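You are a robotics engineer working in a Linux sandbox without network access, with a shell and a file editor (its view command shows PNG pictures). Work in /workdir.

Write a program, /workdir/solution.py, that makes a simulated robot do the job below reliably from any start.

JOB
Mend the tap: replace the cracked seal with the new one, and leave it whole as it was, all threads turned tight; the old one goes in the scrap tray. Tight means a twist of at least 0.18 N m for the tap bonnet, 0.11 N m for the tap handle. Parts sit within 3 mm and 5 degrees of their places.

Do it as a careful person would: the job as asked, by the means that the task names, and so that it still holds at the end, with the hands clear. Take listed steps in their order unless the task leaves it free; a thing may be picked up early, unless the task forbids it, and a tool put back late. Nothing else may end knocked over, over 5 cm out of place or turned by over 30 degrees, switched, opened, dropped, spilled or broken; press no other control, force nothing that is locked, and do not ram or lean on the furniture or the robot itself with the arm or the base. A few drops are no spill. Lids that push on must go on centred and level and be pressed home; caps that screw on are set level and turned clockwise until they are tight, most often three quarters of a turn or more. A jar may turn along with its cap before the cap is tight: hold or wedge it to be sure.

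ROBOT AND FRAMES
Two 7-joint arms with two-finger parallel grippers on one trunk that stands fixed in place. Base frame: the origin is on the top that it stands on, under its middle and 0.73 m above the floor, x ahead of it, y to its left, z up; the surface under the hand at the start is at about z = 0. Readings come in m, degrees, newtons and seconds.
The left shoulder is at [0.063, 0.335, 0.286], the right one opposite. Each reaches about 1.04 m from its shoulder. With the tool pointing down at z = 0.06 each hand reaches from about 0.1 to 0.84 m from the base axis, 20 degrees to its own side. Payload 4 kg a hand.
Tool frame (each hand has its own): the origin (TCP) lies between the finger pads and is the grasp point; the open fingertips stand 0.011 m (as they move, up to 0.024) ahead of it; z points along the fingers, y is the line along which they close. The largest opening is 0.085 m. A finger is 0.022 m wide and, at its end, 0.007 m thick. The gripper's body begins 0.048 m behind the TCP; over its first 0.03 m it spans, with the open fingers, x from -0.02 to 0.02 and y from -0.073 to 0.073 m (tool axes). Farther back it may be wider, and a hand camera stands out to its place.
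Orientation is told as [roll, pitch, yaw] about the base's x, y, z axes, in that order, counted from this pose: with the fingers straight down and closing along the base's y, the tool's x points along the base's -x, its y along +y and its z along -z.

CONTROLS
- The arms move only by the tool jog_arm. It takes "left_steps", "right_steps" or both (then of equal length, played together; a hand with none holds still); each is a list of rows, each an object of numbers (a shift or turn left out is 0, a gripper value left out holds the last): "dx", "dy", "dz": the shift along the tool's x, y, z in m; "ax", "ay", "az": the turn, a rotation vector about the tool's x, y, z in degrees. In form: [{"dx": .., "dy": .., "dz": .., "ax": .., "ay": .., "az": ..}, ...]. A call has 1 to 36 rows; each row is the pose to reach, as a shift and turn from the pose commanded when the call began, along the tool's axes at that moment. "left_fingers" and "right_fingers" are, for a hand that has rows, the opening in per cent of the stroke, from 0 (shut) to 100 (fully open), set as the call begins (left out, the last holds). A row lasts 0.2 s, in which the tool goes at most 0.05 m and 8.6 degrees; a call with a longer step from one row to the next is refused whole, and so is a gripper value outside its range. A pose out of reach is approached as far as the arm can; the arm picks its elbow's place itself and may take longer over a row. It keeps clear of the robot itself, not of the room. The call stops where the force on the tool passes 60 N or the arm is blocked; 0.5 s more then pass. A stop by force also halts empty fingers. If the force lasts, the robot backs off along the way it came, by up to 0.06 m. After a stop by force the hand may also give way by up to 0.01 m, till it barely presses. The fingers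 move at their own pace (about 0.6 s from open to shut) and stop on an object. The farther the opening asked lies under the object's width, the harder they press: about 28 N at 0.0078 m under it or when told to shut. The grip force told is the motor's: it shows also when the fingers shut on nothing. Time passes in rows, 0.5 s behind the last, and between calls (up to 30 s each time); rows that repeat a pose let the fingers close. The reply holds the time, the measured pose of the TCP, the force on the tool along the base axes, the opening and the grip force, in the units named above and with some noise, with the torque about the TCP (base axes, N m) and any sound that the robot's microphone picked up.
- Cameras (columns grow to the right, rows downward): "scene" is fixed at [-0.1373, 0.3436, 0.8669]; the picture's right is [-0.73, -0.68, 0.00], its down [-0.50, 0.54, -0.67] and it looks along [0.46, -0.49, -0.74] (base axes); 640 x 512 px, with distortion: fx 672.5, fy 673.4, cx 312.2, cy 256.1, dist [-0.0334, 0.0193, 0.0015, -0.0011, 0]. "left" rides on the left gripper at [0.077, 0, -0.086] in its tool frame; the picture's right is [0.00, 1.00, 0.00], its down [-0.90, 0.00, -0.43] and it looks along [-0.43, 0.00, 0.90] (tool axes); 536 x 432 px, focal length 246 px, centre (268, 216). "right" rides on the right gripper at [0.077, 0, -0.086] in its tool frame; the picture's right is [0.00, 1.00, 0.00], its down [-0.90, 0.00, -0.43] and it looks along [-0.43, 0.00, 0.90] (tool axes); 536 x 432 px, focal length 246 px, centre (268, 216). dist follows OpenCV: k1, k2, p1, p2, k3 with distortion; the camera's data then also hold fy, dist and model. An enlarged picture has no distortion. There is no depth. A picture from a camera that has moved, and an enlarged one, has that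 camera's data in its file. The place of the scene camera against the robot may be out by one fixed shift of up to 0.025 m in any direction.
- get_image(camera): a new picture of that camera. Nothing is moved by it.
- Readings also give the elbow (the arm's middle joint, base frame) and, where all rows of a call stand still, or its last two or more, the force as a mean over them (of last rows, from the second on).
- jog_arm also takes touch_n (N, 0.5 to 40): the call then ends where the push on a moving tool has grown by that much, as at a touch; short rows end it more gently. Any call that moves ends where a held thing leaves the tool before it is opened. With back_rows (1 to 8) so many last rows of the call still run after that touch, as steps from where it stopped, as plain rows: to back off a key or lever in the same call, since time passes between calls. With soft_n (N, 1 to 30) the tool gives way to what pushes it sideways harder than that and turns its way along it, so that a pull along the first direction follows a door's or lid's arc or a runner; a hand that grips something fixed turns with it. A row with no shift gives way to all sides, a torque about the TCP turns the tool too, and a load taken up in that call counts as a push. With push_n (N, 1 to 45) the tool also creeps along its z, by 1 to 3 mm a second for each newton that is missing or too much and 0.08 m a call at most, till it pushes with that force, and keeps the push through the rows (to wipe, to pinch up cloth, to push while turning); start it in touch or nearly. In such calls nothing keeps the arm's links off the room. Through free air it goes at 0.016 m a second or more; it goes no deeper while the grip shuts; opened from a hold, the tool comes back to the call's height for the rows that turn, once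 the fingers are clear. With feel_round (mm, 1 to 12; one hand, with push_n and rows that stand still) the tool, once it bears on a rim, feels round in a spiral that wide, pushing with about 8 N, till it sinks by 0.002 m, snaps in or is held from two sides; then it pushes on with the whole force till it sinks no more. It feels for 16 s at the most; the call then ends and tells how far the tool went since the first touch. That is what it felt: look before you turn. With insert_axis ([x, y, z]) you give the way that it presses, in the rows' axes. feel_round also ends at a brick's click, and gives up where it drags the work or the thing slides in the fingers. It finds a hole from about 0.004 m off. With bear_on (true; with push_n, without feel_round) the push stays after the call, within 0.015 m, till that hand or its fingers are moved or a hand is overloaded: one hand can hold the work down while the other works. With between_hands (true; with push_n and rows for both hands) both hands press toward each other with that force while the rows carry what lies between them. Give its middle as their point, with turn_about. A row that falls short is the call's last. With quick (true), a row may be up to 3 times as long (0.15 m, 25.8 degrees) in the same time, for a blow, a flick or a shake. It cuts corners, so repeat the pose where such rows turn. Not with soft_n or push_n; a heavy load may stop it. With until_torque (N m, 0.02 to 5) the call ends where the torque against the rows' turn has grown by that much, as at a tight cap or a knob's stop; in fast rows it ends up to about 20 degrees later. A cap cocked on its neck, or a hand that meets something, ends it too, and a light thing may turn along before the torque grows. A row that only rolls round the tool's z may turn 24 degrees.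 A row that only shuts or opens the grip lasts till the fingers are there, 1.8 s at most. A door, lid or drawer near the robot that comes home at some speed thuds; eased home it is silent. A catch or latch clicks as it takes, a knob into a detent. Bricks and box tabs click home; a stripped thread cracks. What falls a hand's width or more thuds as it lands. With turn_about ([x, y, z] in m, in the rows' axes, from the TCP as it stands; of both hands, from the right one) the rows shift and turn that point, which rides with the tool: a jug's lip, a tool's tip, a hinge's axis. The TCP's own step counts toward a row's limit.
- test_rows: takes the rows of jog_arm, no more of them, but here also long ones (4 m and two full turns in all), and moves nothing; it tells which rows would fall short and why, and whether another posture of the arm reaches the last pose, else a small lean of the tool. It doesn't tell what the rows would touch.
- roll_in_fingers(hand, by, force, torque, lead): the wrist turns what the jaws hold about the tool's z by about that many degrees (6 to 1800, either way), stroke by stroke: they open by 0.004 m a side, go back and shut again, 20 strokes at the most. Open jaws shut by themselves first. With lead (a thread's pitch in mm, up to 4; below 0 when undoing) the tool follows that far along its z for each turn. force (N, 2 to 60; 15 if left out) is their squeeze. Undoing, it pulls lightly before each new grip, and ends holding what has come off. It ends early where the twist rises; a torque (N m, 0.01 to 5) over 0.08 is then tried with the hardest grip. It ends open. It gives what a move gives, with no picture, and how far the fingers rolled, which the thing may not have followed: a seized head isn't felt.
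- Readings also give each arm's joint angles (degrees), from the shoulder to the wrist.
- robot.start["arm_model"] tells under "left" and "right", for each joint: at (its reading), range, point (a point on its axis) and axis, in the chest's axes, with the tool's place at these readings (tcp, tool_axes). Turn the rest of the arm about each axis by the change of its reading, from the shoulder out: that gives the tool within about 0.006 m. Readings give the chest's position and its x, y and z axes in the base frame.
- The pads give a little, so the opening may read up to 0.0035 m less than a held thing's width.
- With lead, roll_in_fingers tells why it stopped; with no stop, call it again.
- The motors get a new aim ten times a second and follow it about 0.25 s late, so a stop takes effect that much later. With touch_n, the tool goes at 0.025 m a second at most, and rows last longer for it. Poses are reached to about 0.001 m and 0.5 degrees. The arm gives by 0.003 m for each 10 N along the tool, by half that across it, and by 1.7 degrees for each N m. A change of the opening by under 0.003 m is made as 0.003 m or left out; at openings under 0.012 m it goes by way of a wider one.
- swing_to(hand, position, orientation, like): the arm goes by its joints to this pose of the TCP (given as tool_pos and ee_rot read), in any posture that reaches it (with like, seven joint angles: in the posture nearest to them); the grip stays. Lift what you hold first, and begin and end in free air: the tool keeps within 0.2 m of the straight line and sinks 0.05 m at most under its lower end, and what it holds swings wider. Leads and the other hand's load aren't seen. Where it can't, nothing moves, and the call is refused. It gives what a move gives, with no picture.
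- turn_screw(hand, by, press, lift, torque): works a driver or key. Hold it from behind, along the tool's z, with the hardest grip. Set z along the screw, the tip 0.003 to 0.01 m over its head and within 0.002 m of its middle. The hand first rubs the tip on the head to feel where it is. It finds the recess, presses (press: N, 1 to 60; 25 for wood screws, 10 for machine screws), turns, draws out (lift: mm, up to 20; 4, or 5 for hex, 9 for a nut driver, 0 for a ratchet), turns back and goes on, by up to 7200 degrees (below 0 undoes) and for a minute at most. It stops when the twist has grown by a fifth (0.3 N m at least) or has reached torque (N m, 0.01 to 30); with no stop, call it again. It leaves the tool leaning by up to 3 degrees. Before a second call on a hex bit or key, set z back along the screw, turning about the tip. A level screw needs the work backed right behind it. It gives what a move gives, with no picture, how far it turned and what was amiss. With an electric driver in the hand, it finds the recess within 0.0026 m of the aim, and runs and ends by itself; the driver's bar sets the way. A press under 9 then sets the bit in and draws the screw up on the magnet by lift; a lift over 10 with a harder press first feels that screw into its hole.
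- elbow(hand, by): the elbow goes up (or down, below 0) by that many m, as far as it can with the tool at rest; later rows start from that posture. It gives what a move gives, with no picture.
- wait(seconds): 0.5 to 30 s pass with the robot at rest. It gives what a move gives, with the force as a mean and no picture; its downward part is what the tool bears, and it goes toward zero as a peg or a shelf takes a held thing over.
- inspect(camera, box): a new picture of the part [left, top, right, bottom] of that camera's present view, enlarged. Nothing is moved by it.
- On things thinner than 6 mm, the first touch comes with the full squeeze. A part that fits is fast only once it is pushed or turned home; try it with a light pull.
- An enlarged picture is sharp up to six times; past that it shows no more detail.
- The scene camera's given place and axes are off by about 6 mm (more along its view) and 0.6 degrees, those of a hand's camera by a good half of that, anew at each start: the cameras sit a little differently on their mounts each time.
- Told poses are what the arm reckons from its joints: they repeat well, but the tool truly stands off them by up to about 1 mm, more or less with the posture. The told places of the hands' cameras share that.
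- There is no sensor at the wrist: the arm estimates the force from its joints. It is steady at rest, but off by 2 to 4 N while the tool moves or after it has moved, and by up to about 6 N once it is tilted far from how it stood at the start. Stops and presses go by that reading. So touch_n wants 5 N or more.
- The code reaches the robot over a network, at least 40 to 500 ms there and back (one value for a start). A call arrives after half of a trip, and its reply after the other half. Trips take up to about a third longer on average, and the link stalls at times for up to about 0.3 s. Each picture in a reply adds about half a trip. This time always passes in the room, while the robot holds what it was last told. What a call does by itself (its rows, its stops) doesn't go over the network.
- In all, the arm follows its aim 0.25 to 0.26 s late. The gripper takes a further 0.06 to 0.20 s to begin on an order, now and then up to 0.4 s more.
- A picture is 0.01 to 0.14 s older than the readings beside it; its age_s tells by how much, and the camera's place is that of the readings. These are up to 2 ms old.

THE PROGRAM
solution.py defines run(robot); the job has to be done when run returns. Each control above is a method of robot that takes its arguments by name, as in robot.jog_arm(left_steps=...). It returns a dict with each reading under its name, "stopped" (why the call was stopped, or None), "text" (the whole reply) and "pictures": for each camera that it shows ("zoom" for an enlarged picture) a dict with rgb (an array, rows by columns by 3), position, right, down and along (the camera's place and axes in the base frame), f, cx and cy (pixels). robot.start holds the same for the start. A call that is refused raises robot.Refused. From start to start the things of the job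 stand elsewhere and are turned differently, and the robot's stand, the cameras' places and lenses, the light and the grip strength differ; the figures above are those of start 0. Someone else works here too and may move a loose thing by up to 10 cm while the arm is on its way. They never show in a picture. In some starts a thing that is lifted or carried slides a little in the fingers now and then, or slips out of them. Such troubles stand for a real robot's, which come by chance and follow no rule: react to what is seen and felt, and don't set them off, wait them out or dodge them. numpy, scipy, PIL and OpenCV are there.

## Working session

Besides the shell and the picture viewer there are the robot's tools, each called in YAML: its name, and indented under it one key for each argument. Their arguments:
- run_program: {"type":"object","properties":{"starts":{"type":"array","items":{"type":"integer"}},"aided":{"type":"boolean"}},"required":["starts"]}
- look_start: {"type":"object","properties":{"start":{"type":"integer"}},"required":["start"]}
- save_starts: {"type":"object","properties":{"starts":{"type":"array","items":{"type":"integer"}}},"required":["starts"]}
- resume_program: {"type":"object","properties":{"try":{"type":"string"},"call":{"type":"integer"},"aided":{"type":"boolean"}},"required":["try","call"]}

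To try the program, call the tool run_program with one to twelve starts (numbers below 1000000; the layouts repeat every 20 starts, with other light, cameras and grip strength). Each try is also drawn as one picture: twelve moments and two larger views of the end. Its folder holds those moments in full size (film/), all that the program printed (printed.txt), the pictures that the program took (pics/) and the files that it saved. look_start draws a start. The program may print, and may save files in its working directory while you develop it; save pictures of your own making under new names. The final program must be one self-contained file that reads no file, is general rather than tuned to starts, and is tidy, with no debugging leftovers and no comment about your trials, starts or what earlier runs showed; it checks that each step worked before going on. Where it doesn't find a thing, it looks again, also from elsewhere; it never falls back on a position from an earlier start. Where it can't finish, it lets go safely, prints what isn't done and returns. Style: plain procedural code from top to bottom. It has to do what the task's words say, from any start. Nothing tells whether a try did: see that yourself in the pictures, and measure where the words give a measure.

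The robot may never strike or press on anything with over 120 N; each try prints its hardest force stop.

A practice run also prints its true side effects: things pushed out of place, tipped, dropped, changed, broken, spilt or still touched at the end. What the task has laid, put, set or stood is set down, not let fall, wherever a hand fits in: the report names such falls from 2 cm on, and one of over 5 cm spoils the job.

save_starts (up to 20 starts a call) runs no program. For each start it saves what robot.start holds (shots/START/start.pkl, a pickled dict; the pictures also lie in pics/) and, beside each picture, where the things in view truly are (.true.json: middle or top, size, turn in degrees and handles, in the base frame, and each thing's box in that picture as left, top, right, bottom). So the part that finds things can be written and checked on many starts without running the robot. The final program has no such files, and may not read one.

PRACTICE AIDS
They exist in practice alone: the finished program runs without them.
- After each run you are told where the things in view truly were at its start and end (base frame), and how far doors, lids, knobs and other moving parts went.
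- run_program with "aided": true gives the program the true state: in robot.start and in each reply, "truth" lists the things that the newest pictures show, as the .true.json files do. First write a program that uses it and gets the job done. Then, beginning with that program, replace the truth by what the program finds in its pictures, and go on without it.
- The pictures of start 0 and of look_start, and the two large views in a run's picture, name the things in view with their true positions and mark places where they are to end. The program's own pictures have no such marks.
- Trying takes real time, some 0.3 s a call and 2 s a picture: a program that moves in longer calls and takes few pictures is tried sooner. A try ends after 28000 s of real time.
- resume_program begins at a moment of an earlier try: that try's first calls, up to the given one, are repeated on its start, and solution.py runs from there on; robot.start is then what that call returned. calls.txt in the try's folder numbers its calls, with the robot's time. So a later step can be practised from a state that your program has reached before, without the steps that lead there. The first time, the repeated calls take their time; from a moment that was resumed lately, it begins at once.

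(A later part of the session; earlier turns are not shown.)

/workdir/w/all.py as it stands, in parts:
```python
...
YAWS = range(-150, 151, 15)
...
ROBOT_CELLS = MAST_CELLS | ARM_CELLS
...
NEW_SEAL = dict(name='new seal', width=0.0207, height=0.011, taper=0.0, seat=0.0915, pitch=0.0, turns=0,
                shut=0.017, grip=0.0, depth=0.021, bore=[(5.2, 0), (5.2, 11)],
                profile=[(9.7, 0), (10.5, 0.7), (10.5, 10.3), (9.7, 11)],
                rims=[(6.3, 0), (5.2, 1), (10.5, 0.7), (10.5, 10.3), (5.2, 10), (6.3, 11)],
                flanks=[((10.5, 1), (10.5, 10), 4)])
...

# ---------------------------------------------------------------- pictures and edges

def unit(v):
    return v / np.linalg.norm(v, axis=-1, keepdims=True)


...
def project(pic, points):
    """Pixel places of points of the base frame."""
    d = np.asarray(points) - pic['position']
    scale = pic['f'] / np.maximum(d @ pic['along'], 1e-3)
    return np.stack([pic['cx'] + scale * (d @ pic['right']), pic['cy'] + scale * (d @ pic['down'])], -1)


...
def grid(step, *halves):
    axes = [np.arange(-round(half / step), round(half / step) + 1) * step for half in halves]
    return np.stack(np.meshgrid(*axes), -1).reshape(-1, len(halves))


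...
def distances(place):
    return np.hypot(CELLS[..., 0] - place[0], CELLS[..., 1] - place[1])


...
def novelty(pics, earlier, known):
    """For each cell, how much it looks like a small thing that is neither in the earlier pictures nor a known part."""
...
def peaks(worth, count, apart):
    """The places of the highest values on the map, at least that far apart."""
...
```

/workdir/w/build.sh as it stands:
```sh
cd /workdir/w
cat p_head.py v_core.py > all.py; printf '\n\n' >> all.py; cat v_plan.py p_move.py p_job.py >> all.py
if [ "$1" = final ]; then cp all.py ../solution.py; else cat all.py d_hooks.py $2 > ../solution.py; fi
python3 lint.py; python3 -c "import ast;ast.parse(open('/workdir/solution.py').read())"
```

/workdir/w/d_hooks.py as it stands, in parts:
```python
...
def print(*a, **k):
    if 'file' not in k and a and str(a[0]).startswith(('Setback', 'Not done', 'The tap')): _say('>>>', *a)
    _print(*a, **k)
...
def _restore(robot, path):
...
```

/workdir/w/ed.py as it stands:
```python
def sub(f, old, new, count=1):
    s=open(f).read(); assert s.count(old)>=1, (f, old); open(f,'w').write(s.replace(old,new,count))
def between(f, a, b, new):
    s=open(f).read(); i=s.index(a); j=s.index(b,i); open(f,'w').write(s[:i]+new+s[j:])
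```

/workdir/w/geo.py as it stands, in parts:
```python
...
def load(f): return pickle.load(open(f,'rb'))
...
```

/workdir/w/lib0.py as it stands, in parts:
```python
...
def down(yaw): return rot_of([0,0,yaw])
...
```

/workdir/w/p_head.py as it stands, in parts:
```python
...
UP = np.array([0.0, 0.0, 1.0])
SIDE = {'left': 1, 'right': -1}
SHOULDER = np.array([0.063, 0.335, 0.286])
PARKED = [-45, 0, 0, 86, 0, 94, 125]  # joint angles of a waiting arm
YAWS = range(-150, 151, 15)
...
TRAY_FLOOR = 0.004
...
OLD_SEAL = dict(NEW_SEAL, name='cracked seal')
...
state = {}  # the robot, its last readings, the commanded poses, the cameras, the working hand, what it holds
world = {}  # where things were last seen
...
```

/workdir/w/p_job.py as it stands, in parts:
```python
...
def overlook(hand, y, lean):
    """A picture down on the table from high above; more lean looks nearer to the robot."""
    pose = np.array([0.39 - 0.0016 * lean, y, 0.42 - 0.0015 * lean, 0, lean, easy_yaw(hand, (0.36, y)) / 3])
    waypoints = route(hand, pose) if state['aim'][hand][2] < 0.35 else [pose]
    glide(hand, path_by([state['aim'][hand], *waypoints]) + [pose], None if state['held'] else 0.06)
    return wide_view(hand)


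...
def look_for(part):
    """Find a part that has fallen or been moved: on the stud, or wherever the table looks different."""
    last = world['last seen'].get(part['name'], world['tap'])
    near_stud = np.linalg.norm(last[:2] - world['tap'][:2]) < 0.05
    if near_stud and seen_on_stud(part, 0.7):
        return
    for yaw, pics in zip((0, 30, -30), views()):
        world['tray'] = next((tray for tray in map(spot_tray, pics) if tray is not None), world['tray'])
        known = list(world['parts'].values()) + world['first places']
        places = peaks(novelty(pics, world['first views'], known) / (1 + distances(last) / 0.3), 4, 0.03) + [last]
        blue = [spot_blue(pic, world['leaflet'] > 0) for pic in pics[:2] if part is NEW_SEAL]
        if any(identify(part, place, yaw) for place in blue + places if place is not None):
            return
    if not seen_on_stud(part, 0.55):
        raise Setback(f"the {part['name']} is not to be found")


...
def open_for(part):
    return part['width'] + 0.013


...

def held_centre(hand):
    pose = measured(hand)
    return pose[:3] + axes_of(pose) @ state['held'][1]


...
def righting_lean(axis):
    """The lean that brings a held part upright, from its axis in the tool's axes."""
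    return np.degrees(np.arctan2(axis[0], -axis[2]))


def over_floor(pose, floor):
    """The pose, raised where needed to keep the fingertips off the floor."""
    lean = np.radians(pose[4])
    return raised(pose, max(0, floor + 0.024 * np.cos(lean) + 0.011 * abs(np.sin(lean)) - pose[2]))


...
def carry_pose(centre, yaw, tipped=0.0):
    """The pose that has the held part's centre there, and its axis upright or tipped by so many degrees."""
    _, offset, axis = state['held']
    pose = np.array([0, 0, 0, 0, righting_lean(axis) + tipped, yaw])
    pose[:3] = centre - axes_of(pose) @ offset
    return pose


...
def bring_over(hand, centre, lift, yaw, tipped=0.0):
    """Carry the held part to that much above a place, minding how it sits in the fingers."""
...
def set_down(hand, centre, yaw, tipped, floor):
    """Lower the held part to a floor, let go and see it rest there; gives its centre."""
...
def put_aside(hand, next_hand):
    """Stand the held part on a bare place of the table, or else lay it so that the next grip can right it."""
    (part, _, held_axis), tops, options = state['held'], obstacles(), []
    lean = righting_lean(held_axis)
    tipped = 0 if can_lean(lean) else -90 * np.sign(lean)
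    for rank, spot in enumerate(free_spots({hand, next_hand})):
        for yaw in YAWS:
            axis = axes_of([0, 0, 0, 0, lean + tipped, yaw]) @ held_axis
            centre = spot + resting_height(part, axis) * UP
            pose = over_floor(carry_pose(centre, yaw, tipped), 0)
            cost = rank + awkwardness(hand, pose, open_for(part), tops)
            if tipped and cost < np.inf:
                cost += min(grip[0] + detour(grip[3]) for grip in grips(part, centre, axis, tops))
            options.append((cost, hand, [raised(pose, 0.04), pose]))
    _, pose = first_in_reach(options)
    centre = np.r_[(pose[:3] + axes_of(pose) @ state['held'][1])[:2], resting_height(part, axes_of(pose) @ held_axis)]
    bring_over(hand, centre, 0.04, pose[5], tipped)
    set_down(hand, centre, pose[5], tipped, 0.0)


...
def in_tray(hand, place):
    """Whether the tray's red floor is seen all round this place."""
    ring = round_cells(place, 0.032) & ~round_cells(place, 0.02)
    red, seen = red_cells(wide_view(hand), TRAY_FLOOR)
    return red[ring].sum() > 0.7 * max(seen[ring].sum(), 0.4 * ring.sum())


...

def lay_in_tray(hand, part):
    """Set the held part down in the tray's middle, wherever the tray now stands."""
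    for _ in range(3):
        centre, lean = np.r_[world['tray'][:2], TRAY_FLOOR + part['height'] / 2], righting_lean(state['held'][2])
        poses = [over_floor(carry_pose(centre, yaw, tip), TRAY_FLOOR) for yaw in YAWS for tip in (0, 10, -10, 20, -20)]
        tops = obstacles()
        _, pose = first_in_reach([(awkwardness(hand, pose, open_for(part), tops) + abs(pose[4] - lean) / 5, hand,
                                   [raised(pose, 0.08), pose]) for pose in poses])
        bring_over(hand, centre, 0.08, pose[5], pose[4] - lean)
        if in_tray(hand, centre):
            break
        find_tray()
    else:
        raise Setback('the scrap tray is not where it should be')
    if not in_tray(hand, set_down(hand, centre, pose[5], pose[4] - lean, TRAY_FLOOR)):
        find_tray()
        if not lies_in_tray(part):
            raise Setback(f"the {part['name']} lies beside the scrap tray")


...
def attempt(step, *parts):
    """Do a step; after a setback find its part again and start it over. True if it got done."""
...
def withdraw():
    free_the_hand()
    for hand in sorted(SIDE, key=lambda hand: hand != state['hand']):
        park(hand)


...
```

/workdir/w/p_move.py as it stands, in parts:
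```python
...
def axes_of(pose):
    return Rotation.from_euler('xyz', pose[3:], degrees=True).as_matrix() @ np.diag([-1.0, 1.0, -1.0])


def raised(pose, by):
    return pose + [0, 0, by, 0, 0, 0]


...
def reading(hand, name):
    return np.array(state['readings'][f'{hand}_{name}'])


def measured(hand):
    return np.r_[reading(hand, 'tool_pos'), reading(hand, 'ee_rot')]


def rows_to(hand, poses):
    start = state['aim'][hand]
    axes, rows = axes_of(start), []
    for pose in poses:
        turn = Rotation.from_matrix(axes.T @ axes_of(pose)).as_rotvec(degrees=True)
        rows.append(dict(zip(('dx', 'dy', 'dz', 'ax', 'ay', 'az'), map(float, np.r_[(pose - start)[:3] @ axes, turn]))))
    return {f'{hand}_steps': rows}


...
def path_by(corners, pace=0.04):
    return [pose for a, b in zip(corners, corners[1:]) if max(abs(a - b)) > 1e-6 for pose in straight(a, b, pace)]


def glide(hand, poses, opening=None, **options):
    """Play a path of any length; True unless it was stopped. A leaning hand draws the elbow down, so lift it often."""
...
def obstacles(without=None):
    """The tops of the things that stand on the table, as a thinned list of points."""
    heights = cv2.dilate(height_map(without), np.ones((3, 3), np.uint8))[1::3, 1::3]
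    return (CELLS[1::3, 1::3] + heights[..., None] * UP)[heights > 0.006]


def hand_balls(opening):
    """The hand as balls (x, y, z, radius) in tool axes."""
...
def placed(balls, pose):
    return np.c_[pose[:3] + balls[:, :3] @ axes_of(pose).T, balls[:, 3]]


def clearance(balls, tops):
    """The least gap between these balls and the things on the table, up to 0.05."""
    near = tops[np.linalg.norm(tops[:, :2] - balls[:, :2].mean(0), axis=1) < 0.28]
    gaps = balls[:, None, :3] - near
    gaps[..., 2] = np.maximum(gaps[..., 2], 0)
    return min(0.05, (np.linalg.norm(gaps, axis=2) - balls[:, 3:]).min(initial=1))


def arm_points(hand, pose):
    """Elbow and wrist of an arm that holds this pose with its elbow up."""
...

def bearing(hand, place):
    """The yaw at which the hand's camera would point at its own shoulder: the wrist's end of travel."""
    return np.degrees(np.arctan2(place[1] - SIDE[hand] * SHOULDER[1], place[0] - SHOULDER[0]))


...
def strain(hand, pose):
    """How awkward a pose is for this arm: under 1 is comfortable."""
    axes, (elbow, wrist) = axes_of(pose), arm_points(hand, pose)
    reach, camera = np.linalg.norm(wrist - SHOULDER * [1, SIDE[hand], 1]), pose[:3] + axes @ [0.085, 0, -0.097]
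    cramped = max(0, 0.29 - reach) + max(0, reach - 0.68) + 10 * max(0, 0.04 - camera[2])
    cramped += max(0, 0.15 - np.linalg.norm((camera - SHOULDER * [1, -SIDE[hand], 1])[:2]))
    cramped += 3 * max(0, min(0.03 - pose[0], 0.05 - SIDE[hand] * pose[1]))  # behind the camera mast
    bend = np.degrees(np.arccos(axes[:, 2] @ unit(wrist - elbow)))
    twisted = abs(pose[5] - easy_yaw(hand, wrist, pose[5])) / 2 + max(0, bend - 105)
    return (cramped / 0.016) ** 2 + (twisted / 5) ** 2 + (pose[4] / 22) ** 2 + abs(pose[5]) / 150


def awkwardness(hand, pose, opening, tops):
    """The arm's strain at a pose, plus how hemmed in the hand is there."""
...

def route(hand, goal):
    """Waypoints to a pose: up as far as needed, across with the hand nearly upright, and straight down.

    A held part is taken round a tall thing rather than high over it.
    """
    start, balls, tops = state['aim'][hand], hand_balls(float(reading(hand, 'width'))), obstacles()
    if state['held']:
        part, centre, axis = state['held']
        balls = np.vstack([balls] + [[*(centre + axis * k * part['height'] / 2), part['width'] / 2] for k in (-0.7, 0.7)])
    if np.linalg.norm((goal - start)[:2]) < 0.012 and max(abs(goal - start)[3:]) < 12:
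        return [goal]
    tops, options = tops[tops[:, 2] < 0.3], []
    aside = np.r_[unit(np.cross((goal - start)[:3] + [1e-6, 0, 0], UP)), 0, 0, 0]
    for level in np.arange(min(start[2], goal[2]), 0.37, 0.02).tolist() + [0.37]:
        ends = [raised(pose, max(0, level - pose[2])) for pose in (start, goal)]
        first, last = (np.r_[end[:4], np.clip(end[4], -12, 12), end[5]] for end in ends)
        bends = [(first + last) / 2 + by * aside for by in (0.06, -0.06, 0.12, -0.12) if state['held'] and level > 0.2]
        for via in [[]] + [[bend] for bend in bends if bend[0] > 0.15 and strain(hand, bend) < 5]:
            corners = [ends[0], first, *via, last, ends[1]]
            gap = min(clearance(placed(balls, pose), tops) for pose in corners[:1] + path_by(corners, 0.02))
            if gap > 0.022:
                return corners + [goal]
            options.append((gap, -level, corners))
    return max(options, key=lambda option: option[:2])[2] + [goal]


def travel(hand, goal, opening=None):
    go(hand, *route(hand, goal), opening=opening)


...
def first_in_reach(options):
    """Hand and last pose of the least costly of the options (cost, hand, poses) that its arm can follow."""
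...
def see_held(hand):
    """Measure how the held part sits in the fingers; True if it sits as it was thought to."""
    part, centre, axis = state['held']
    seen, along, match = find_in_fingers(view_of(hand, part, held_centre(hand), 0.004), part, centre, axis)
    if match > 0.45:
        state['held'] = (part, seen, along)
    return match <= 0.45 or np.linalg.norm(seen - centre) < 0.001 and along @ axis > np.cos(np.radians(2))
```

```bash
cd /workdir/runs; python3 - <<'E'
import pickle
for s in range(20):
    d=pickle.load(open('/workdir/shots/%d/start.pkl'%s,'rb')); print(s,d['left_tool_pos'],d['right_tool_pos'],end=' | ' if s%2==0 else '\n')
E
awk '/not where it should be/{f=1} f' 037_start68/log.txt | grep -v ' see \|wide' | cut -c1-250 | head -60
```

```text
0 [0.3362, 0.1694, 0.4592] [0.3603, -0.1091, 0.4233] | 1 [0.2739, 0.2586, 0.4672] [0.4597, -0.0224, 0.3933]
2 [0.3691, 0.0718, 0.3476] [0.2969, -0.2312, 0.4156] | 3 [0.3102, 0.213, 0.4578] [0.3762, -0.0158, 0.4421]
4 [0.3953, 0.373, 0.4097] [0.453, -0.0748, 0.3479] | 5 [0.4259, 0.1732, 0.3739] [0.3473, -0.1449, 0.4518]
6 [0.3074, 0.2181, 0.456] [0.3611, -0.1056, 0.385] | 7 [0.3269, 0.1861, 0.4059] [0.3719, -0.0581, 0.4514]
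8 [0.3228, 0.1933, 0.385] [0.4567, -0.0535, 0.3856] | 9 [0.4106, 0.2081, 0.3862] [0.3636, -0.0962, 0.392]
10 [0.3237, 0.192, 0.3941] [0.3592, -0.1116, 0.406] | 11 [0.3329, 0.3175, 0.4262] [0.375, -0.0276, 0.348]
12 [0.2603, 0.2718, 0.4742] [0.4558, 0.0603, 0.392] | 13 [0.3576, 0.2892, 0.4068] [0.3725, -0.0521, 0.4253]
14 [0.3202, 0.4391, 0.4467] [0.4581, 0.0406, 0.3971] | 15 [0.3333, 0.1746, 0.4551] [0.3589, -0.1134, 0.4467]
16 [0.3896, 0.4913, 0.3693] [0.3758, 0.019, 0.4482] | 17 [0.3978, 0.4847, 0.3942] [0.4556, 0.0684, 0.39]
18 [0.3326, 0.1752, 0.4309] [0.3619, -0.1024, 0.3478] | 19 [0.2869, 0.2436, 0.4611] [0.371, -0.0583, 0.4763]
 363.3 #170 >>> Setback: the new seal is not where it should be.
 363.3 #170 free_the_hand []
 363.3 #171   jog r feel_to 12 [65.0, 218.3, 86.4] [0.0, 0.0, 45.0] F [1.2, -0.6, -0.6] Tz -0.06 w 34.0 0.0 el 0.52  
 366.9 #171 look_for ['new seal']
 366.9 #172   jog r overlook 17 [353.1, -150.0, 383.1] [0.1, 24.0, -6.0] F [2.4, 0.3, -2.0] Tz 0.1 w 60.0 0.1 el 0.64  
 371.1 #174   jog l overlook 14 [351.3, 249.1, 383.8] [-0.1, 23.9, 11.2] F [-1.1, 0.5, -1.1] Tz 0.24 w 60.4 0.0 el 0.69  
 375.0 #176   jog r overlook 5 [389.9, -150.3, 420.4] [-0.1, -0.1, -6.1] F [1.4, 1.4, -0.4] Tz 0.0 w 60.0 0.1 el 0.68  
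 377.1 #178   jog l overlook 5 [390.3, 249.4, 420.3] [-0.1, -0.1, 11.1] F [0.4, -0.9, -0.6] Tz -0.06 w 60.4 0.0 el 0.71  
 379.3 #179 peaks [([2.0, 258.0], 0.64), ([206.0, 194.0], 0.33), ([-60.0, 340.0], 0.17), ([188.0, 218.0], 0.1)]
 379.3 #179 identify ['new seal']
 379.3 #180   jog r travel 14 [279.3, -550.2, 420.2] [-0.1, 0.2, -99.8] F [1.9, -0.5, -1.9] Tz 0.0 w 60.0 0.0 el 0.71  
 384.0 #181   test left hand would fall short: row 3, 4, 5 (row 3: the arm would meet the robot's body; short by 0.244 m and 7.0 degrees; another pos
 384.0 #182   test left hand would fall short: row 3, 4, 5 (row 3: the arm would meet the robot's body; short by 0.237 m and 6.0 degrees; another pos
 384.0 #183   test left hand would fall short: row 3, 4, 5 (row 3: the arm would meet the robot's body; short by 0.219 m and 9.0 degrees; another pos
 384.0 #184   test left hand would fall short: row 3, 4, 5 (row 3: the arm would meet the robot's body; short by 0.203 m and 14.0 degrees; another po
 384.0 #185 plan left [-26.0, 210.0, 118.0] [0.0, -25.0, 60.0] cost 7.7
 384.0 #186   jog l travel 16 [-25.8, 208.3, 117.9] [0.0, -25.1, 60.0] F [0.4, 0.2, 0.0] Tz -0.04 w 60.4 0.1 el 0.67  
 390.9 #188 plan left [-26.0, 210.0, 118.0] [0.0, -25.0, 60.0] cost 4.2
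 390.9 #189   jog l travel 2 [-25.7, 208.3, 118.1] [0.0, -25.0, 60.0] F [0.4, 0.2, 0.1] Tz -0.05 w 60.4 0.1 el 0.67  
 393.9 #191 plan left [16.0, 204.0, 118.0] [0.0, -25.0, 105.0] cost 5.0
 393.9 #192   jog l travel 11 [15.9, 203.9, 118.2] [0.0, -25.1, 105.2] F [-0.3, 0.7, -0.6] Tz 0.05 w 60.4 0.0 el 0.58  
 399.6 #193 slip_on ['new seal']
 399.6 #193 put_on_stud ['new seal']
 399.6 #193 pick_up ['new seal']
 399.6 #194   test left hand would fall short: row 3 (row 3: joint 4 at its end (1 is at the shoulder); short by 0.023 m and 16.0 degrees; another po
 399.6 #195   test left hand would fall short: row 3, 4, 5 (row 3: joint 4 at its end (1 is at the shoulder); short by 0.041 m and 30.0 degrees; anot
 399.6 #196   test left hand would fall short: row 3, 4 (row 3: joint 4 at its end (1 is at the shoulder); short by 0.052 m and 0.0 degrees; another 
 399.6 #197   test left hand would fall short: row 3, 4 (row 3: joint 4 at its end (1 is at the shoulder); short by 0.054 m and 14.0 degrees; another
 399.6 #198   test left hand would fall short: row 3, 4 (row 3: joint 4 at its end (1 is at the shoulder); short by 0.059 m and 42.0 degrees; another
 399.6 #199   test left hand would fall short: row 3, 6 (row 3: joint 4 at its end (1 is at the shoulder); short by 0.003 m and 3.0 degrees; another 
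 399.6 #200   test left hand would fall short: row 3, 6 (row 3: joint 4 at its end (1 is at the shoulder); short by 0.065 m and 55.0 degrees; another
 399.6 #201   test left hand would fall short: row 3, 4 (row 3: joint 4 at its end (1 is at the shoulder); short by 0.056 m and 155.0 degrees; anothe
 399.6 #202   test left hand would fall short: row 3, 4 (row 3: joint 4 at its end (1 is at the shoulder); short by 0.046 m and 143.0 degrees; anothe
 399.6 #203   test left hand would fall short: row 3, 4, 6 (row 3: joint 4 at its end (1 is at the shoulder); short by 0.063 m and 149.0 degrees; no 
 399.6 #204   test left hand would fall short: row 3, 4 (row 3: joint 4 at its end (1 is at the shoulder); short by 0.044 m and 149.0 degrees; anothe
 399.6 #205   test left hand would fall short: row 3, 4 (row 3: joint 4 at its end (1 is at the shoulder); short by 0.05 m and 152.0 degrees; another
 399.6 #206   test left hand would fall short: row 3, 4, 5, 6 (row 3: joint 4 at its end (1 is at the shoulder); short by 0.053 m and 149.0 degrees; 
 399.6 #207   test left hand would fall short: row 3, 4 (row 3: joint 4 at its end (1 is at the shoulder); short by 0.052 m and 155.0 degrees; anothe
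 399.6 #208   jog l travel 4 [15.4, 202.6, 118.8] [-0.1, -12.1, 105.0] F [0.7, 1.0, -1.1] Tz 0.13 w 60.4 0.1 el 0.63  
 407.4 #209   jog l travel 6 [20.2, 207.3, 125.2] [-0.1, -12.1, 105.0] F [0.5, 0.7, -1.0] Tz 0.0 w 60.4 0.1 el 0.65  
 408.7 #210   jog l travel 9 [25.2, 212.0, 132.9] [-0.2, -12.2, 105.0] F [0.4, 1.2, -0.9] Tz 0.01 w 60.4 0.0 el 0.67  
 410.1 #211   jog l travel 12 [30.8, 217.9, 140.4] [-0.1, -12.2, 105.0] F [-0.3, 0.1, -1.0] Tz -0.07 w 60.4 0.1 el 0.68  
 411.8 #212   jog l travel 12 [35.9, 223.9, 146.8] [-0.4, -11.8, 104.6] F [-0.3, 1.4, -1.6] Tz -0.1 w 60.4 0.1 el 0.69  
 413.3 #213   jog l travel 14 [40.8, 230.4, 153.5] [-0.4, -11.7, 104.6] F [-0.5, 0.1, -0.1] Tz 0.07 w 60.4 0.0 el 0.68  
 414.5 #214   jog l travel 13 [40.9, 230.3, 153.5] [-0.4, -11.7, 104.6] F [-0.4, 0.3, 0.0] Tz 0.09 w 60.4 0.0 el 0.68  
 415.5 #214 >>> Setback: the left arm did not get to where it was sent.
 415.5 #214 free_the_hand []
 415.5 #215   jog l feel_to 12 [43.8, 217.7, 212.6] [-0.3, -11.6, 104.6] F [0.4, 1.4, -0.6] Tz 0.0 w 60.4 0.0 el 0.67  
 418.6 #215 slip_on ['new seal']
 418.6 #215 put_on_stud ['new seal']
 418.6 #215 pick_up ['new seal']
 418.6 #216   jog l travel 13 [63.7, 245.6, 230.1] [-0.4, -10.8, 104.2] F [0.0, 1.6, -0.2] Tz 0.02 w 60.4 0.1 el 0.68  
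 423.0 #217   jog l travel 12 [63.6, 245.6, 230.1] [-0.4, -11.0, 104.2] F [0.1, 1.8, -0.1] Tz 0.03 w 60.4 0.0 el 0.69  
 423.9 #218   jog l travel 12 [63.6, 245.6, 230.1] [-0.4, -10.9, 104.2] F [0.0, 1.6, -0.1] Tz 0.02 w 60.4 0.0 el 0.68  
 424.9 #218 >>> Setback: the left arm did not get to where it was sent.
 424.9 #218 free_the_hand []
 424.9 #219   jog l feel_to 4 [64.4, 242.6, 249.8] [-0.4, -10.8, 104.1] F [-0.5, 0.5, -1.4] Tz -0.03 w 60.4 0.2 el 0.68  
 426.4 #219 slip_on ['new seal']
 426.4 #219 put_on_stud ['new seal']
 426.4 #219 pick_up ['new seal']
```

```bash
cd /workdir/runs; awk '/scrap \[/{f=1} f' 037_start82/log.txt | grep -v ' see \|wide' | cut -c1-220 | awk '/test /{n++; if(n>12) next} {print}' | head -60
```

```text
 306.5 #145 scrap ['cracked seal']
 306.5 #145 pick_up ['cracked seal']
 306.5 #146 plan left [120.0, -21.0, 112.0] [0.0, 0.0, 0.0] cost 1.6
 306.5 #147   jog l travel 12 [119.3, -20.7, 160.9] [0.2, -0.5, 0.0] F [-1.0, -1.0, 1.9] Tz -0.12 w 33.1 0.0 el 0.69  
 311.2 #149   jog l reach_rou 2 [119.3, -20.8, 161.1] [-0.1, 0.3, 0.0] F [0.4, 0.6, 0.6] Tz -0.11 w 33.1 0.1 el 0.69  
 312.5 #150   jog l feel_to 10 [119.0, -20.1, 112.1] [0.0, 0.3, 0.0] F [-0.7, -0.1, 1.3] Tz 0.09 w 33.1 0.1 el 0.67  
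 315.2 #152   jog l reach_rou 2 [119.2, -21.4, 112.6] [0.0, 0.2, 0.0] F [0.5, -1.7, 0.9] Tz 0.05 w 33.1 0.1 el 0.67  
 316.5 #153   jog l feel_to 1 [119.2, -21.4, 112.8] [0.0, 0.2, 0.0] F [0.5, -1.6, 1.0] Tz 0.06 w 33.1 0.0 el 0.67  
 317.3 #154   jog l set_finge 1 [119.2, -21.2, 112.7] [0.0, 0.2, 0.0] F [0.8, -1.7, 0.9] Tz -0.06 w 20.8 10.3 el 0.67  
 318.4 #155   jog l feel_to 11 [119.2, -20.8, 166.4] [-0.1, 0.2, 0.0] F [1.3, -0.8, -1.1] Tz -0.1 w 20.8 10.8 el 0.69  
 321.2 #156 held cracked seal match 0.82 [-0.1, -0.8, 20.4] [0.4, -0.1] was [-0.0, 0.0, 21.1] [0.0, 0.1] err None 023_held_cracked_seal
 321.2 #157   test left hand would fall short: row 3, 4, 5, 6 (row 3: the arm would meet the other arm; short by 0.077 m and 36.0 degrees; another po
 321.2 #158   test left hand would fall short: row 3, 4, 5, 6 (row 3: the arm would meet the other arm; short by 0.074 m and 31.0 degrees; another po
 321.2 #159   test left hand would fall short: row 3, 4, 5, 6 (row 3: the arm would meet the other arm; short by 0.142 m and 53.0 degrees; another po
 321.2 #160   test left hand would fall short: row 3, 4, 5, 6 (row 3: the arm would meet the other arm; short by 0.119 m and 34.0 degrees; no clear p
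 321.2 #161   test left hand would fall short: row 3, 4, 5, 6 (row 3: the arm would meet the other arm; short by 0.118 m and 28.0 degrees; another po
 321.2 #162   test left hand would fall short: row 3, 4, 5, 6 (row 3: the arm would meet the other arm; short by 0.134 m and 25.0 degrees; another po
 321.2 #163   test left hand would fall short: row 3, 4, 5 (row 3: the arm would meet the other arm; short by 0.074 m and 31.0 degrees; another postu
 321.2 #164   test left hand would fall short: row 3, 4, 5, 6 (row 3: the arm would meet the other arm; short by 0.112 m and 33.0 degrees; another po
 321.2 #165   test left hand would fall short: row 3, 4, 5, 6 (row 3: the arm would meet the other arm; short by 0.108 m and 26.0 degrees; another po
 321.2 #166   test left hand would fall short: row 3, 4, 5, 6 (row 3: the arm would meet the other arm; short by 0.156 m and 59.0 degrees; another po
 321.2 #167   test left hand would fall short: row 3, 4, 5, 6 (row 3: the arm would meet the other arm; short by 0.117 m and 22.0 degrees; another po
 321.2 #168   test left hand would fall short: row 3, 4 (row 3: joint 4 at its end (1 is at the shoulder); short by 0.005 m and 2.0 degrees; another 
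 321.2 #177 >>> Setback: neither arm has a clear way to the place.
 321.2 #177 free_the_hand []
 321.2 #178   jog l feel_to 12 [118.9, -20.8, 225.9] [-0.1, 0.2, 0.0] F [0.5, -1.7, -1.8] Tz 0.02 w 20.8 10.3 el 0.7  
 331.7 #179 held cracked seal match 0.85 [-0.4, -0.4, 20.1] [0.3, 0.1] was [-0.1, -0.8, 20.4] [0.4, -0.1] err None 024_held_cracked_seal
 331.7 #179 put_aside ['left', 'left']
 331.7 #179 peaks [([400.0, 20.0], 0.23), ([416.0, 68.0], 0.2), ([296.0, -34.0], 0.19), ([450.0, 28.0], 0.18), ([438.0, 114.0], 0.16), ([254.0, 90.0], 0.15)]
 331.7 #180 plan left [400.0, 20.0, 26.0] [0.0, 0.3, 30.0] cost 0.6
 331.7 #181   jog l travel 14 [399.8, 20.1, 180.2] [0.2, 0.3, 29.9] F [1.2, 0.6, -0.2] Tz -0.25 w 17.2 0.0 el 0.65 stopped in row 10 (left hand): the held thing left the tool; the commanded pose is now the measured one [
 335.7 #181 >>> Setback: the cracked seal has slipped out of the fingers.
 335.7 #181 free_the_hand []
 335.7 #182   jog l feel_to 12 [399.6, 20.2, 240.1] [0.1, 0.3, 29.9] F [1.4, 0.1, -1.4] Tz -0.25 w 17.2 0.0 el 0.66  ['heard: thud']
 338.8 #182 look_for ['cracked seal']
 338.8 #183   jog l overlook 10 [352.0, 250.6, 384.3] [0.1, 24.0, 11.6] F [1.4, -1.5, -0.3] Tz -0.11 w 60.8 0.1 el 0.69  
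 341.5 #185   jog r overlook 14 [351.1, -149.0, 382.9] [-0.3, 23.9, -6.2] F [0.5, -0.3, 0.7] Tz 0.0 w 60.1 0.0 el 0.68  
 345.1 #187   jog l overlook 5 [390.3, 250.0, 420.4] [-0.3, 0.1, 11.3] F [1.1, 0.2, 0.1] Tz -0.24 w 60.8 0.1 el 0.71  
 347.0 #189   jog r overlook 5 [390.5, -150.1, 420.2] [0.2, 0.0, -5.8] F [-0.7, 0.2, 0.9] Tz 0.07 w 60.1 0.0 el 0.7  
 348.8 #190 peaks [([334.0, 44.0], 0.51), ([364.0, 140.0], 0.15), ([318.0, 70.0], 0.14), ([-50.0, 364.0], 0.12)]
 348.8 #190 identify ['cracked seal']
 348.8 #191   jog r travel 14 [280.2, -551.1, 419.0] [-0.3, 0.2, -99.8] F [-1.5, 1.3, 1.2] Tz 0.05 w 60.1 0.1 el 0.71  
 353.6 #192 plan left [334.0, 44.0, 130.0] [0.0, 0.0, 0.0] cost 0.1
 353.6 #193   jog l travel 11 [334.3, 44.3, 129.5] [0.2, 0.1, 0.2] F [2.3, -0.5, -0.2] Tz 0.1 w 60.8 0.2 el 0.66  
 356.8 #194 identify ['cracked seal']
 356.8 #195 plan left [364.0, 140.0, 130.0] [0.0, 0.0, 15.0] cost 0.5
 356.8 #196   jog l travel 4 [363.8, 140.2, 130.0] [-0.2, -0.2, 15.0] F [-0.4, -0.8, -0.1] Tz 0.0 w 60.8 0.1 el 0.68  
 359.9 #197 identify ['cracked seal']
 359.9 #198 plan left [318.0, 70.0, 130.0] [0.0, 0.0, 0.0] cost 0.2
 359.9 #199   jog l travel 4 [317.6, 69.9, 129.7] [0.2, 0.2, -0.2] F [2.4, -1.3, -0.6] Tz -0.01 w 60.8 0.0 el 0.67  
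 363.3 #200 identify ['cracked seal']
 363.3 #209 plan left [-71.0, 286.0, 172.0] [0.0, -25.0, 75.0] cost 9.2
 363.3 #210   jog l travel 15 [34.5, 227.7, 161.7] [-0.1, -8.9, 54.8] F [-0.7, -1.8, -0.5] Tz -0.09 w 60.8 0.1 el 0.67  
 371.4 #211   jog l travel 5 [-71.0, 287.1, 172.0] [0.2, -25.2, 74.5] F [2.8, -0.3, -0.5] Tz -0.08 w 60.8 0.1 el 0.6  
 373.0 #212 identify ['cracked seal']
 373.0 #213 plan left [400.0, 20.0, 130.0] [0.0, 0.0, 0.0] cost 0.9
 373.0 #214   jog l travel 4 [-71.0, 286.3, 250.7] [0.5, -11.6, 74.8] F [2.0, -0.9, -0.6] Tz -0.11 w 60.8 0.0 el 0.59  
 376.7 #215   jog l travel 4 [63.8, 210.5, 249.6] [0.6, -8.6, 53.2] F [1.6, -1.2, 0.5] Tz -0.04 w 60.8 0.1 el 0.67  
 378.1 #216   jog l travel 4 [199.0, 134.4, 249.8] [0.1, -5.3, 32.0] F [1.1, -1.3, 0.4] Tz 0.05 w 60.8 0.0 el 0.7  
 379.7 #217   jog l travel 4 [332.3, 58.0, 251.1] [0.0, -1.9, 10.6] F [1.5, -1.1, -0.8] Tz -0.25 w 60.8 0.1 el 0.7  
```

```bash
cd /workdir/w; cat > t37.py <<'E'
import pickle
exec(open('all.py').read())
d=pickle.load(open('/workdir/shots/8/start.pkl','rb')); p=d['pictures']['scene']; print({k:v for k,v in p.items() if k!='rgb'})
p={k:(np.array(v) if isinstance(v,list) else v) for k,v in p.items()}
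im=cv2.resize(p['rgb'],None,fx=2,fy=2)
for x in (-0.15,-0.1,-0.05,0,0.05):
    for z in np.arange(0,0.8,0.1):
        q=(project(p,np.array([x,0,z]))*2).astype(int); cv2.circle(im,tuple(map(int,q)),2,(0,255,0),-1); cv2.putText(im,'%.2f,%.1f'%(x,z),tuple(map(int,q)),0,.35,(255,255,0),1)
cv2.imwrite('m.png',im[...,::-1])
E
python3 t37.py
```

```text
{'position': array([-0.1444, -0.7655,  0.7668]), 'right': array([ 0.9246, -0.3809,  0.    ]), 'down': array([-0.2334, -0.5666, -0.7902]), 'along': array([ 0.301 ,  0.7307, -0.6128]), 'f': 571.1, 'cx': 312.2, 'cy': 256.1, 'fy': 571.8, 'dist': array([-0.0334,  0.0193,  0.0015, -0.0011,  0.    ]), 'model': 'radial', 'age_s': 0.097}
```

View /workdir/w/m.png

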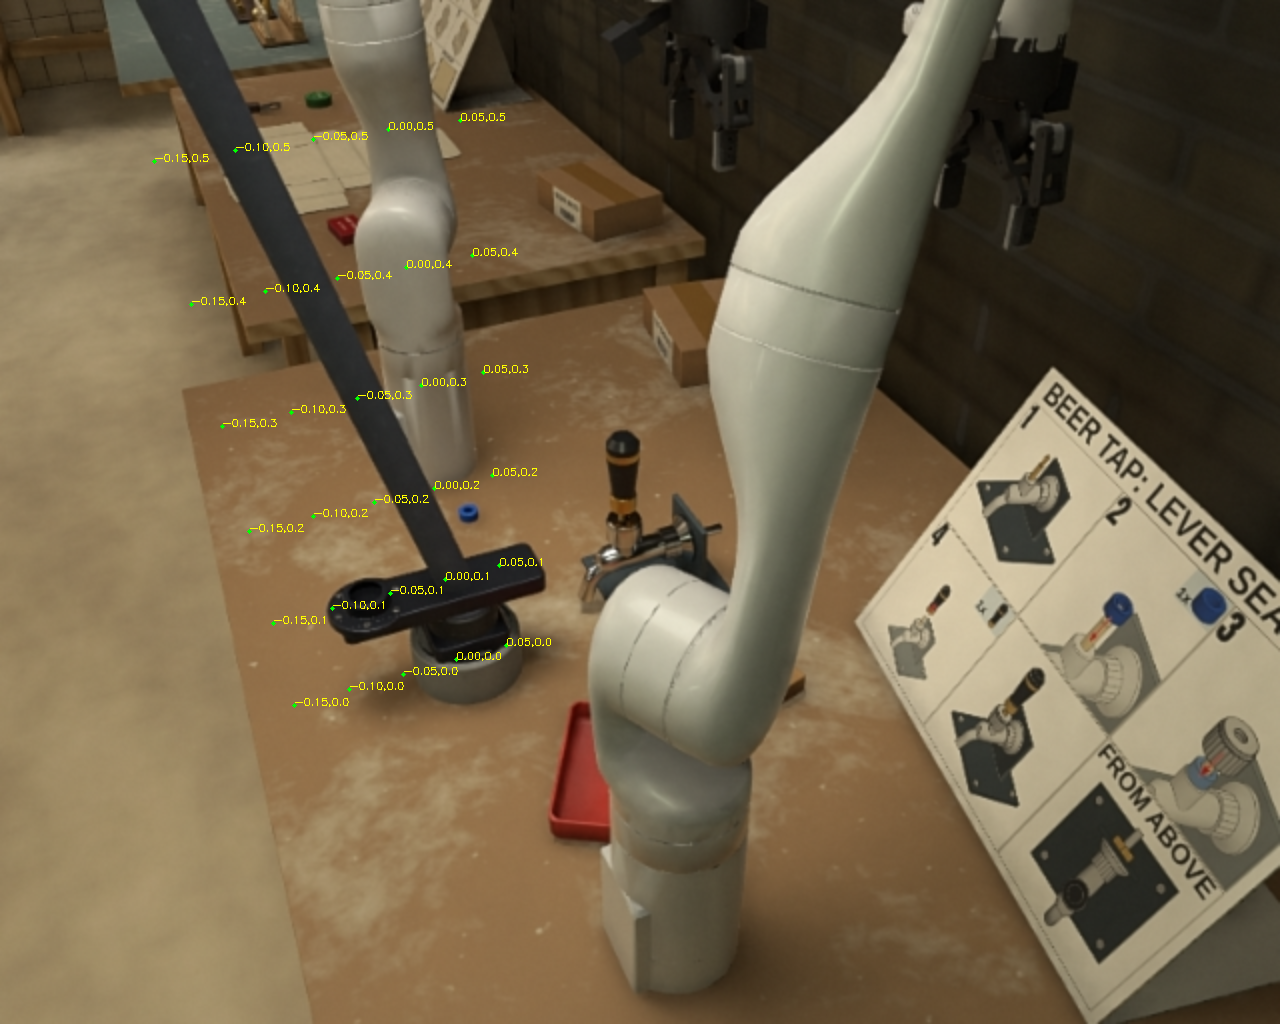

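```bash
cd /workdir/w; python3 - <<'E'
from ed import *
sub('p_head.py',"PARKED = [","POSTS = [((0, 0), 0.14), ((0.063, 0.335), 0.2), ((0.063, -0.335), 0.2)]  # trunk and arm bases, with a berth for each\nPARKED = [")
sub('p_move.py',"    cramped += 3 * max(0, min(0.03 - pose[0], 0.05 - SIDE[hand] * pose[1]))  # behind the camera mast\n","    cramped += 2 * max(0, min(-pose[0], 0.05 - SIDE[hand] * pose[1]))  # across and behind the trunk\n")
between('p_move.py','def route(hand, goal):','def travel','''def round_the_robot(a, b, depth=2):
    """The waypoints that it takes between two poses to pass in front of the trunk and the arms' bases."""
    for post, berth in POSTS if depth else ():
        out = np.linspace(a, b, 21)[:, :2] - post
        radii = np.linalg.norm(out, axis=1)
        if radii.min() < min(berth, radii[0], radii[-1]) - 0.015:
            angle = np.arctan2(out[[0, -1], 1], out[[0, -1], 0]).mean()
            via = np.r_[post + (berth + 0.02) * np.array([np.cos(angle), np.sin(angle)]), (a + b)[2:] / 2]
            return round_the_robot(a, via, depth - 1) + [via] + round_the_robot(via, b, depth - 1)
    return []


def upright(pose):
    """The pose with little lean left, unless it is so near the robot that it needs its lean."""
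    near = any(np.linalg.norm(pose[:2] - post) < berth - 0.04 for post, berth in POSTS)
    return pose if near else np.r_[pose[:4], np.clip(pose[4], -12, 12), pose[5]]


def route(hand, goal):
    """Waypoints to a pose: up as far as needed, across with the hand nearly upright, and straight down.

    A held part is taken round a tall thing rather than high over it.
    """
    start, balls, tops = state['aim'][hand], hand_balls(float(reading(hand, 'width'))), obstacles()
    if state['held']:
        part, centre, axis = state['held']
        balls = np.vstack([balls] + [[*(centre + axis * k * part['height'] / 2), part['width'] / 2] for k in (-0.7, 0.7)])
    if np.linalg.norm((goal - start)[:2]) < 0.012 and max(abs(goal - start)[3:]) < 12:
        return [goal]
    tops, options = tops[tops[:, 2] < 0.3], []
    aside = np.r_[unit(np.cross((goal - start)[:3] + [1e-6, 0, 0], UP)), 0, 0, 0]
    for level in np.arange(min(start[2], goal[2]), 0.37, 0.02).tolist() + [0.37]:
        ends = [raised(pose, max(0, level - pose[2])) for pose in (start, goal)]
        first, last = map(upright, ends)
        bends = [(first + last) / 2 + by * aside for by in (0.06, -0.06, 0.12, -0.12) if state['held'] and level > 0.2]
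        bends = [[bend] for bend in bends if bend[0] > 0.15 and strain(hand, bend) < 5
                 and not round_the_robot(first, bend) + round_the_robot(bend, last)]
        for via in [round_the_robot(first, last)] + bends:
            corners = [ends[0], first, *via, last, ends[1]]
            gap = min(min(clearance(placed(balls, pose), tops), wrist_reach(hand, pose) - 0.235)
                      for pose in corners[:1] + path_by(corners, 0.02))
            if gap > 0.022:
                return corners + [goal]
            options.append((gap, -level, corners))
    return max(options, key=lambda option: option[:2])[2] + [goal]


''')
sub('p_move.py','''def bearing(hand, place):''','''def wrist_reach(hand, pose):
    return np.linalg.norm(arm_points(hand, pose)[1] - SHOULDER * [1, SIDE[hand], 1])


def bearing(hand, place):''')
sub('p_move.py',"reach, camera = np.linalg.norm(wrist - SHOULDER * [1, SIDE[hand], 1]), pose","reach, camera = wrist_reach(hand, pose), pose")
sub('p_job.py',"    waypoints = route(hand, pose) if state['aim'][hand][2] < 0.35 else [pose]\n    glide(hand, path_by([state['aim'][hand], *waypoints]) + [pose], None if state['held'] else 0.06)",
"""    start = state['aim'][hand]
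    waypoints = route(hand, pose) if world else [raised(start, max(0, 0.38 - start[2])), pose]
    glide(hand, path_by([start, *waypoints]) + [pose], None if state['held'] else 0.06)""")
E
grep -n "def overlook" -A9 p_job.py; cat > e31.py <<'E'
def _resume(robot, path):
    _restore(robot, path); state['readings'] = state['robot'].wait(seconds=0.5); state['aim'] = {k: measured(k) for k in SIDE}
def _short(t):
    import re
    if 'fall short' not in t: return 'ok'
    m = re.search(r'row (\d)[^(]*\(row \d: (.*?); short by ([\d.]+)', t)
    return '%s%s' % (m[1], {'the arm would meet the other arm': 'O', "the arm would meet the robot's body": 'B', 'the arm is stretched': 'S'}.get(m[2], 'J')) if m else '?'
def run(robot):
    _resume(robot, '/workdir/runs/037_start82/ck_145.pkl'); part = OLD_SEAL; hand = 'left'; state['hand'] = hand
    del world['parts'][part['name']]; state['held'] = (part, np.array([0, 0, 0.0205]), -UP); tops = obstacles()
    for off in ((0, 0), (0.02, 0), (0, 0.025), (0.02, 0.025)):
        centre = np.r_[world['tray'][:2] + off, 0.0095]; print(off)
        for tip in (-20, -10, 0, 10, 20):
            o = []
            for yaw in range(0, 151, 15):
                pose = over_floor(carry_pose(centre, yaw, tip), TRAY_FLOOR); c = awkwardness(hand, pose, 0.034, tops)
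                o.append('%3.0f:%-2s' % (c, _short(robot.test_rows(**rows_to(hand, route(hand, raised(pose, 0.08)) + [pose]))['text'])) if c < np.inf else '   -  ')
            print('%3d' % tip, ' '.join(o))
E
sh build.sh x e31.py
```

```text
3:def overlook(hand, y, lean):
4-    """A picture down on the table from high above; more lean looks nearer to the robot."""
5-    pose = np.array([0.39 - 0.0016 * lean, y, 0.42 - 0.0015 * lean, 0, lean, easy_yaw(hand, (0.36, y)) / 3])
6-    start = state['aim'][hand]
7-    waypoints = route(hand, pose) if world else [raised(start, max(0, 0.38 - start[2])), pose]
8-    glide(hand, path_by([start, *waypoints]) + [pose], None if state['held'] else 0.06)
9-    return wide_view(hand)
10-
11-
12-def views():
undefined set() unused {None} long [] lines 1514
```

resume_program:
  try: "037_start82"
  call: 156

```text
start 82: the program ran to its end; ended at 358 s after 106 calls; force stops 0; side effects: drip worn is still touched; picture: runs/038_start82/film.png
truly, at the start (base frame, m): new seal middle [0.249, 0.154, 0.006], turned -32.0 degrees; tap bonnet middle [0.12, -0.02, 0.089], turned -90.0 degrees; tap handle middle [0.12, -0.02, 0.154], turned -90.0 degrees; drip scrap top [0.18, -0.334, 0.004], turned -97.0 degrees; leaflet middle [0.383, -0.314, 0.133], turned -81.0 degrees; scrap tray middle [0.18, -0.334, 0.013], turned -97.0 degrees; handle rest middle [0.182, -0.191, 0.017], turned -110.0 degrees
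truly, at the end (base frame, m): new seal middle [0.249, 0.154, 0.006], turned -32.0 degrees; cracked seal middle [0.12, -0.021, 0.145], turned -90.0 degrees; drip scrap top [0.18, -0.334, 0.004], turned -97.0 degrees; handle rest middle [0.182, -0.191, 0.017], turned -110.0 degrees; scrap tray middle [0.18, -0.334, 0.013], turned -97.0 degrees; leaflet middle [0.383, -0.314, 0.133], turned -81.0 degrees
(0, 0)
-20    -      -      -      -      -      -      -      -      -    44:3O    -  
-10    -      -      -      -      -      -      -    17:3O  15:3O  11:3O  16:3J
  0    -      -      -      -    12:3O    -      -      -     3:3O   1:3O   1:3O
 10    -      -      -      -    15:3O  10:3O   9:3O    -      -      -      -  
 20  46:ok  28:ok  24:ok  18:ok  16:ok  11:ok   9:3O    -      -      -      -  
(0.02, 0)
-20    -      -      -      -      -      -      -      -      -      -      -  
-10    -      -      -    43:3O  35:3O  26:3O  28:3O  28:3O  27:3J  23:3J    -  
  0    -      -      -    25:3O  17:3O  14:3O  13:3O  13:ok  13:ok  10:ok  10:ok
 10  44:3O  33:3O  27:3O  22:3O  17:3O  15:ok  14:ok  14:ok  12:ok   9:6O    -  
 20    -      -      -    19:ok  17:ok  15:ok  14:ok  13:ok  11:ok    -      -  
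(0, 0.025)
-20    -      -      -      -      -      -      -    37:3O  33:3O    -      -  
-10    -      -      -      -      -      -      -     9:3O   7:ok   7:ok    -  
  0    -      -      -      -      -    11:3O   7:3O    -     4:3O   6:3O   9:ok
 10    -      -      -      -    19:3O  12:3O   9:ok   7:3O    -      -      -  
 20  31:ok    -    29:ok  24:ok  17:ok  11:ok  10:ok   9:3O    -      -      -  
(0.02, 0.025)
-20    -      -      -      -      -    48:3O  48:3O  49:3O  46:3J    -      -  
-10    -      -      -      -    29:3O  22:3O  19:3O  19:3S  18:ok    -      -  
  0    -      -      -      -    20:3O  15:3O  13:ok  13:ok  13:ok  10:ok  15:ok
 10  30:ok  31:ok  27:ok  24:ok  20:ok  16:ok  14:ok  14:ok  12:ok  11:ok  11:6O
 20    -      -      -    20:ok  18:ok  16:ok  14:ok  14:ok  12:ok  11:ok    -
```

```bash
cd /workdir/w; python3 - <<'E'
from ed import *
between('p_job.py','def lay_in_tray(hand, part):','        if in_tray(hand, centre):','''def lay_in_tray(hand, part):
    """Set the held part down in or near the tray's middle, wherever the tray now stands."""
    for _ in range(3):
        middle, tops, options = np.r_[world['tray'][:2], TRAY_FLOOR + part['height'] / 2], obstacles(), []
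        for shift in grid(0.015, 0.015, 0.015, 0):
            for tipped in (0, 10, -10, 20, -20):
                poses = [over_floor(carry_pose(middle + shift, yaw, tipped), TRAY_FLOOR) for yaw in YAWS]
                options += [(awkwardness(hand, pose, open_for(part), tops) + abs(tipped) / 5 + 600 * np.linalg.norm(shift),
                             hand, [raised(pose, 0.08), pose]) for pose in poses]
        _, pose = first_in_reach(options)
        centre, tipped = np.r_[held_centre(pose)[:2], middle[2]], pose[4] - righting_lean(state['held'][2])
        bring_over(hand, centre, 0.08, pose[5], tipped)
''')
sub('p_job.py',"set_down(hand, centre, pose[5], pose[4] - lean, TRAY_FLOOR)","set_down(hand, centre, pose[5], tipped, TRAY_FLOOR)")
sub('p_job.py','''def held_centre(hand):
    pose = measured(hand)
    return''','''def held_centre(pose):
    return''')
sub('p_job.py',"held_centre(hand)","held_centre(measured(hand))",9)
sub('p_move.py',"held_centre(hand)","held_centre(measured(hand))",9)
sub('p_job.py',"np.r_[(pose[:3] + axes_of(pose) @ state['held'][1])[:2], resting_height","np.r_[held_centre(pose)[:2], resting_height")
sub('p_job.py',"""        places = peaks(novelty(pics, world['first views'], known) / (1 + distances(last) / 0.3), 4, 0.03) + [last]
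""","""        worth = novelty(pics, world['first views'], known) * (world['leaflet'] < 0.06) * ~ROBOT_CELLS
        places = peaks(worth / (1 + distances(last) / 0.3), 4, 0.03) + [last]
""")
E
grep -n held_centre p_*.py; ls ../runs/037_start68/ck*; cat > e32.py <<'E'
def _resume(robot, path):
    _restore(robot, path); state['readings'] = state['robot'].wait(seconds=0.5); state['aim'] = {k: measured(k) for k in SIDE}
def run(robot):
    _resume(robot, '/workdir/runs/037_start68/ck_%d.pkl' % CK); del world['parts']['new seal']; world['last seen']['new seal'] = np.array([.065, .219, .005])
    print(attempt(slip_on, NEW_SEAL)); withdraw()
E
```

```text
p_job.py:174:def held_centre(pose):
p_job.py:179:    part, centre = state['held'][0], held_centre(measured(hand))
p_job.py:367:    centre = np.r_[held_centre(pose)[:2], resting_height(part, axes_of(pose) @ held_axis)]
p_job.py:478:    lead, rest = part['pitch'] * STROKE / 360, held_centre(measured(hand))[2] - 0.0005
p_job.py:552:        centre, tipped = np.r_[held_centre(pose)[:2], middle[2]], pose[4] - righting_lean(state['held'][2])
p_move.py:363:    seen, along, match = find_in_fingers(view_of(hand, part, held_centre(measured(hand)), 0.004), part, centre, axis)
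../runs/037_start68/ck_102.pkl
../runs/037_start68/ck_140.pkl
../runs/037_start68/ck_162.pkl
../runs/037_start68/ck_32.pkl
```

```bash
cd /workdir/w; (cat e32.py; echo CK=162) > e32a.py; sh build.sh x e32a.py
```

```text
undefined set() unused {None} long [] lines 1517
```

resume_program:
  try: "037_start68"
  call: 171

```text
start 68: the program ran to its end; ended at 457 s after 48 calls; force stops 0; side effects: none; picture: runs/039_start68/film.png
truly, at the start (base frame, m): new seal middle [0.065, 0.219, 0.006], turned -16.0 degrees; tap bonnet middle [0.17, 0.03, 0.089], turned -90.0 degrees; tap handle middle [0.17, 0.03, 0.154], turned -90.0 degrees; drip scrap top [0.077, -0.181, 0.004], turned -119.0 degrees; leaflet middle [0.419, -0.318, 0.133], turned -99.0 degrees; handle rest middle [0.227, -0.122, 0.017], turned -75.0 degrees
truly, at the end (base frame, m): new seal middle [0.171, 0.03, 0.092], turned -76.0 degrees; tap bonnet middle [0.28, 0.183, 0.012], turned -161.0 degrees; tap handle middle [0.181, 0.184, 0.04], turned 11.0 degrees; cracked seal middle [0.08, -0.181, 0.01], turned -91.0 degrees; drip scrap top [0.077, -0.181, 0.004], turned -119.0 degrees; leaflet middle [0.419, -0.318, 0.133], turned -99.0 degrees; tap spares carton middle [0.46, 0.45, 0.028], turned -98.0 degrees
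True
```

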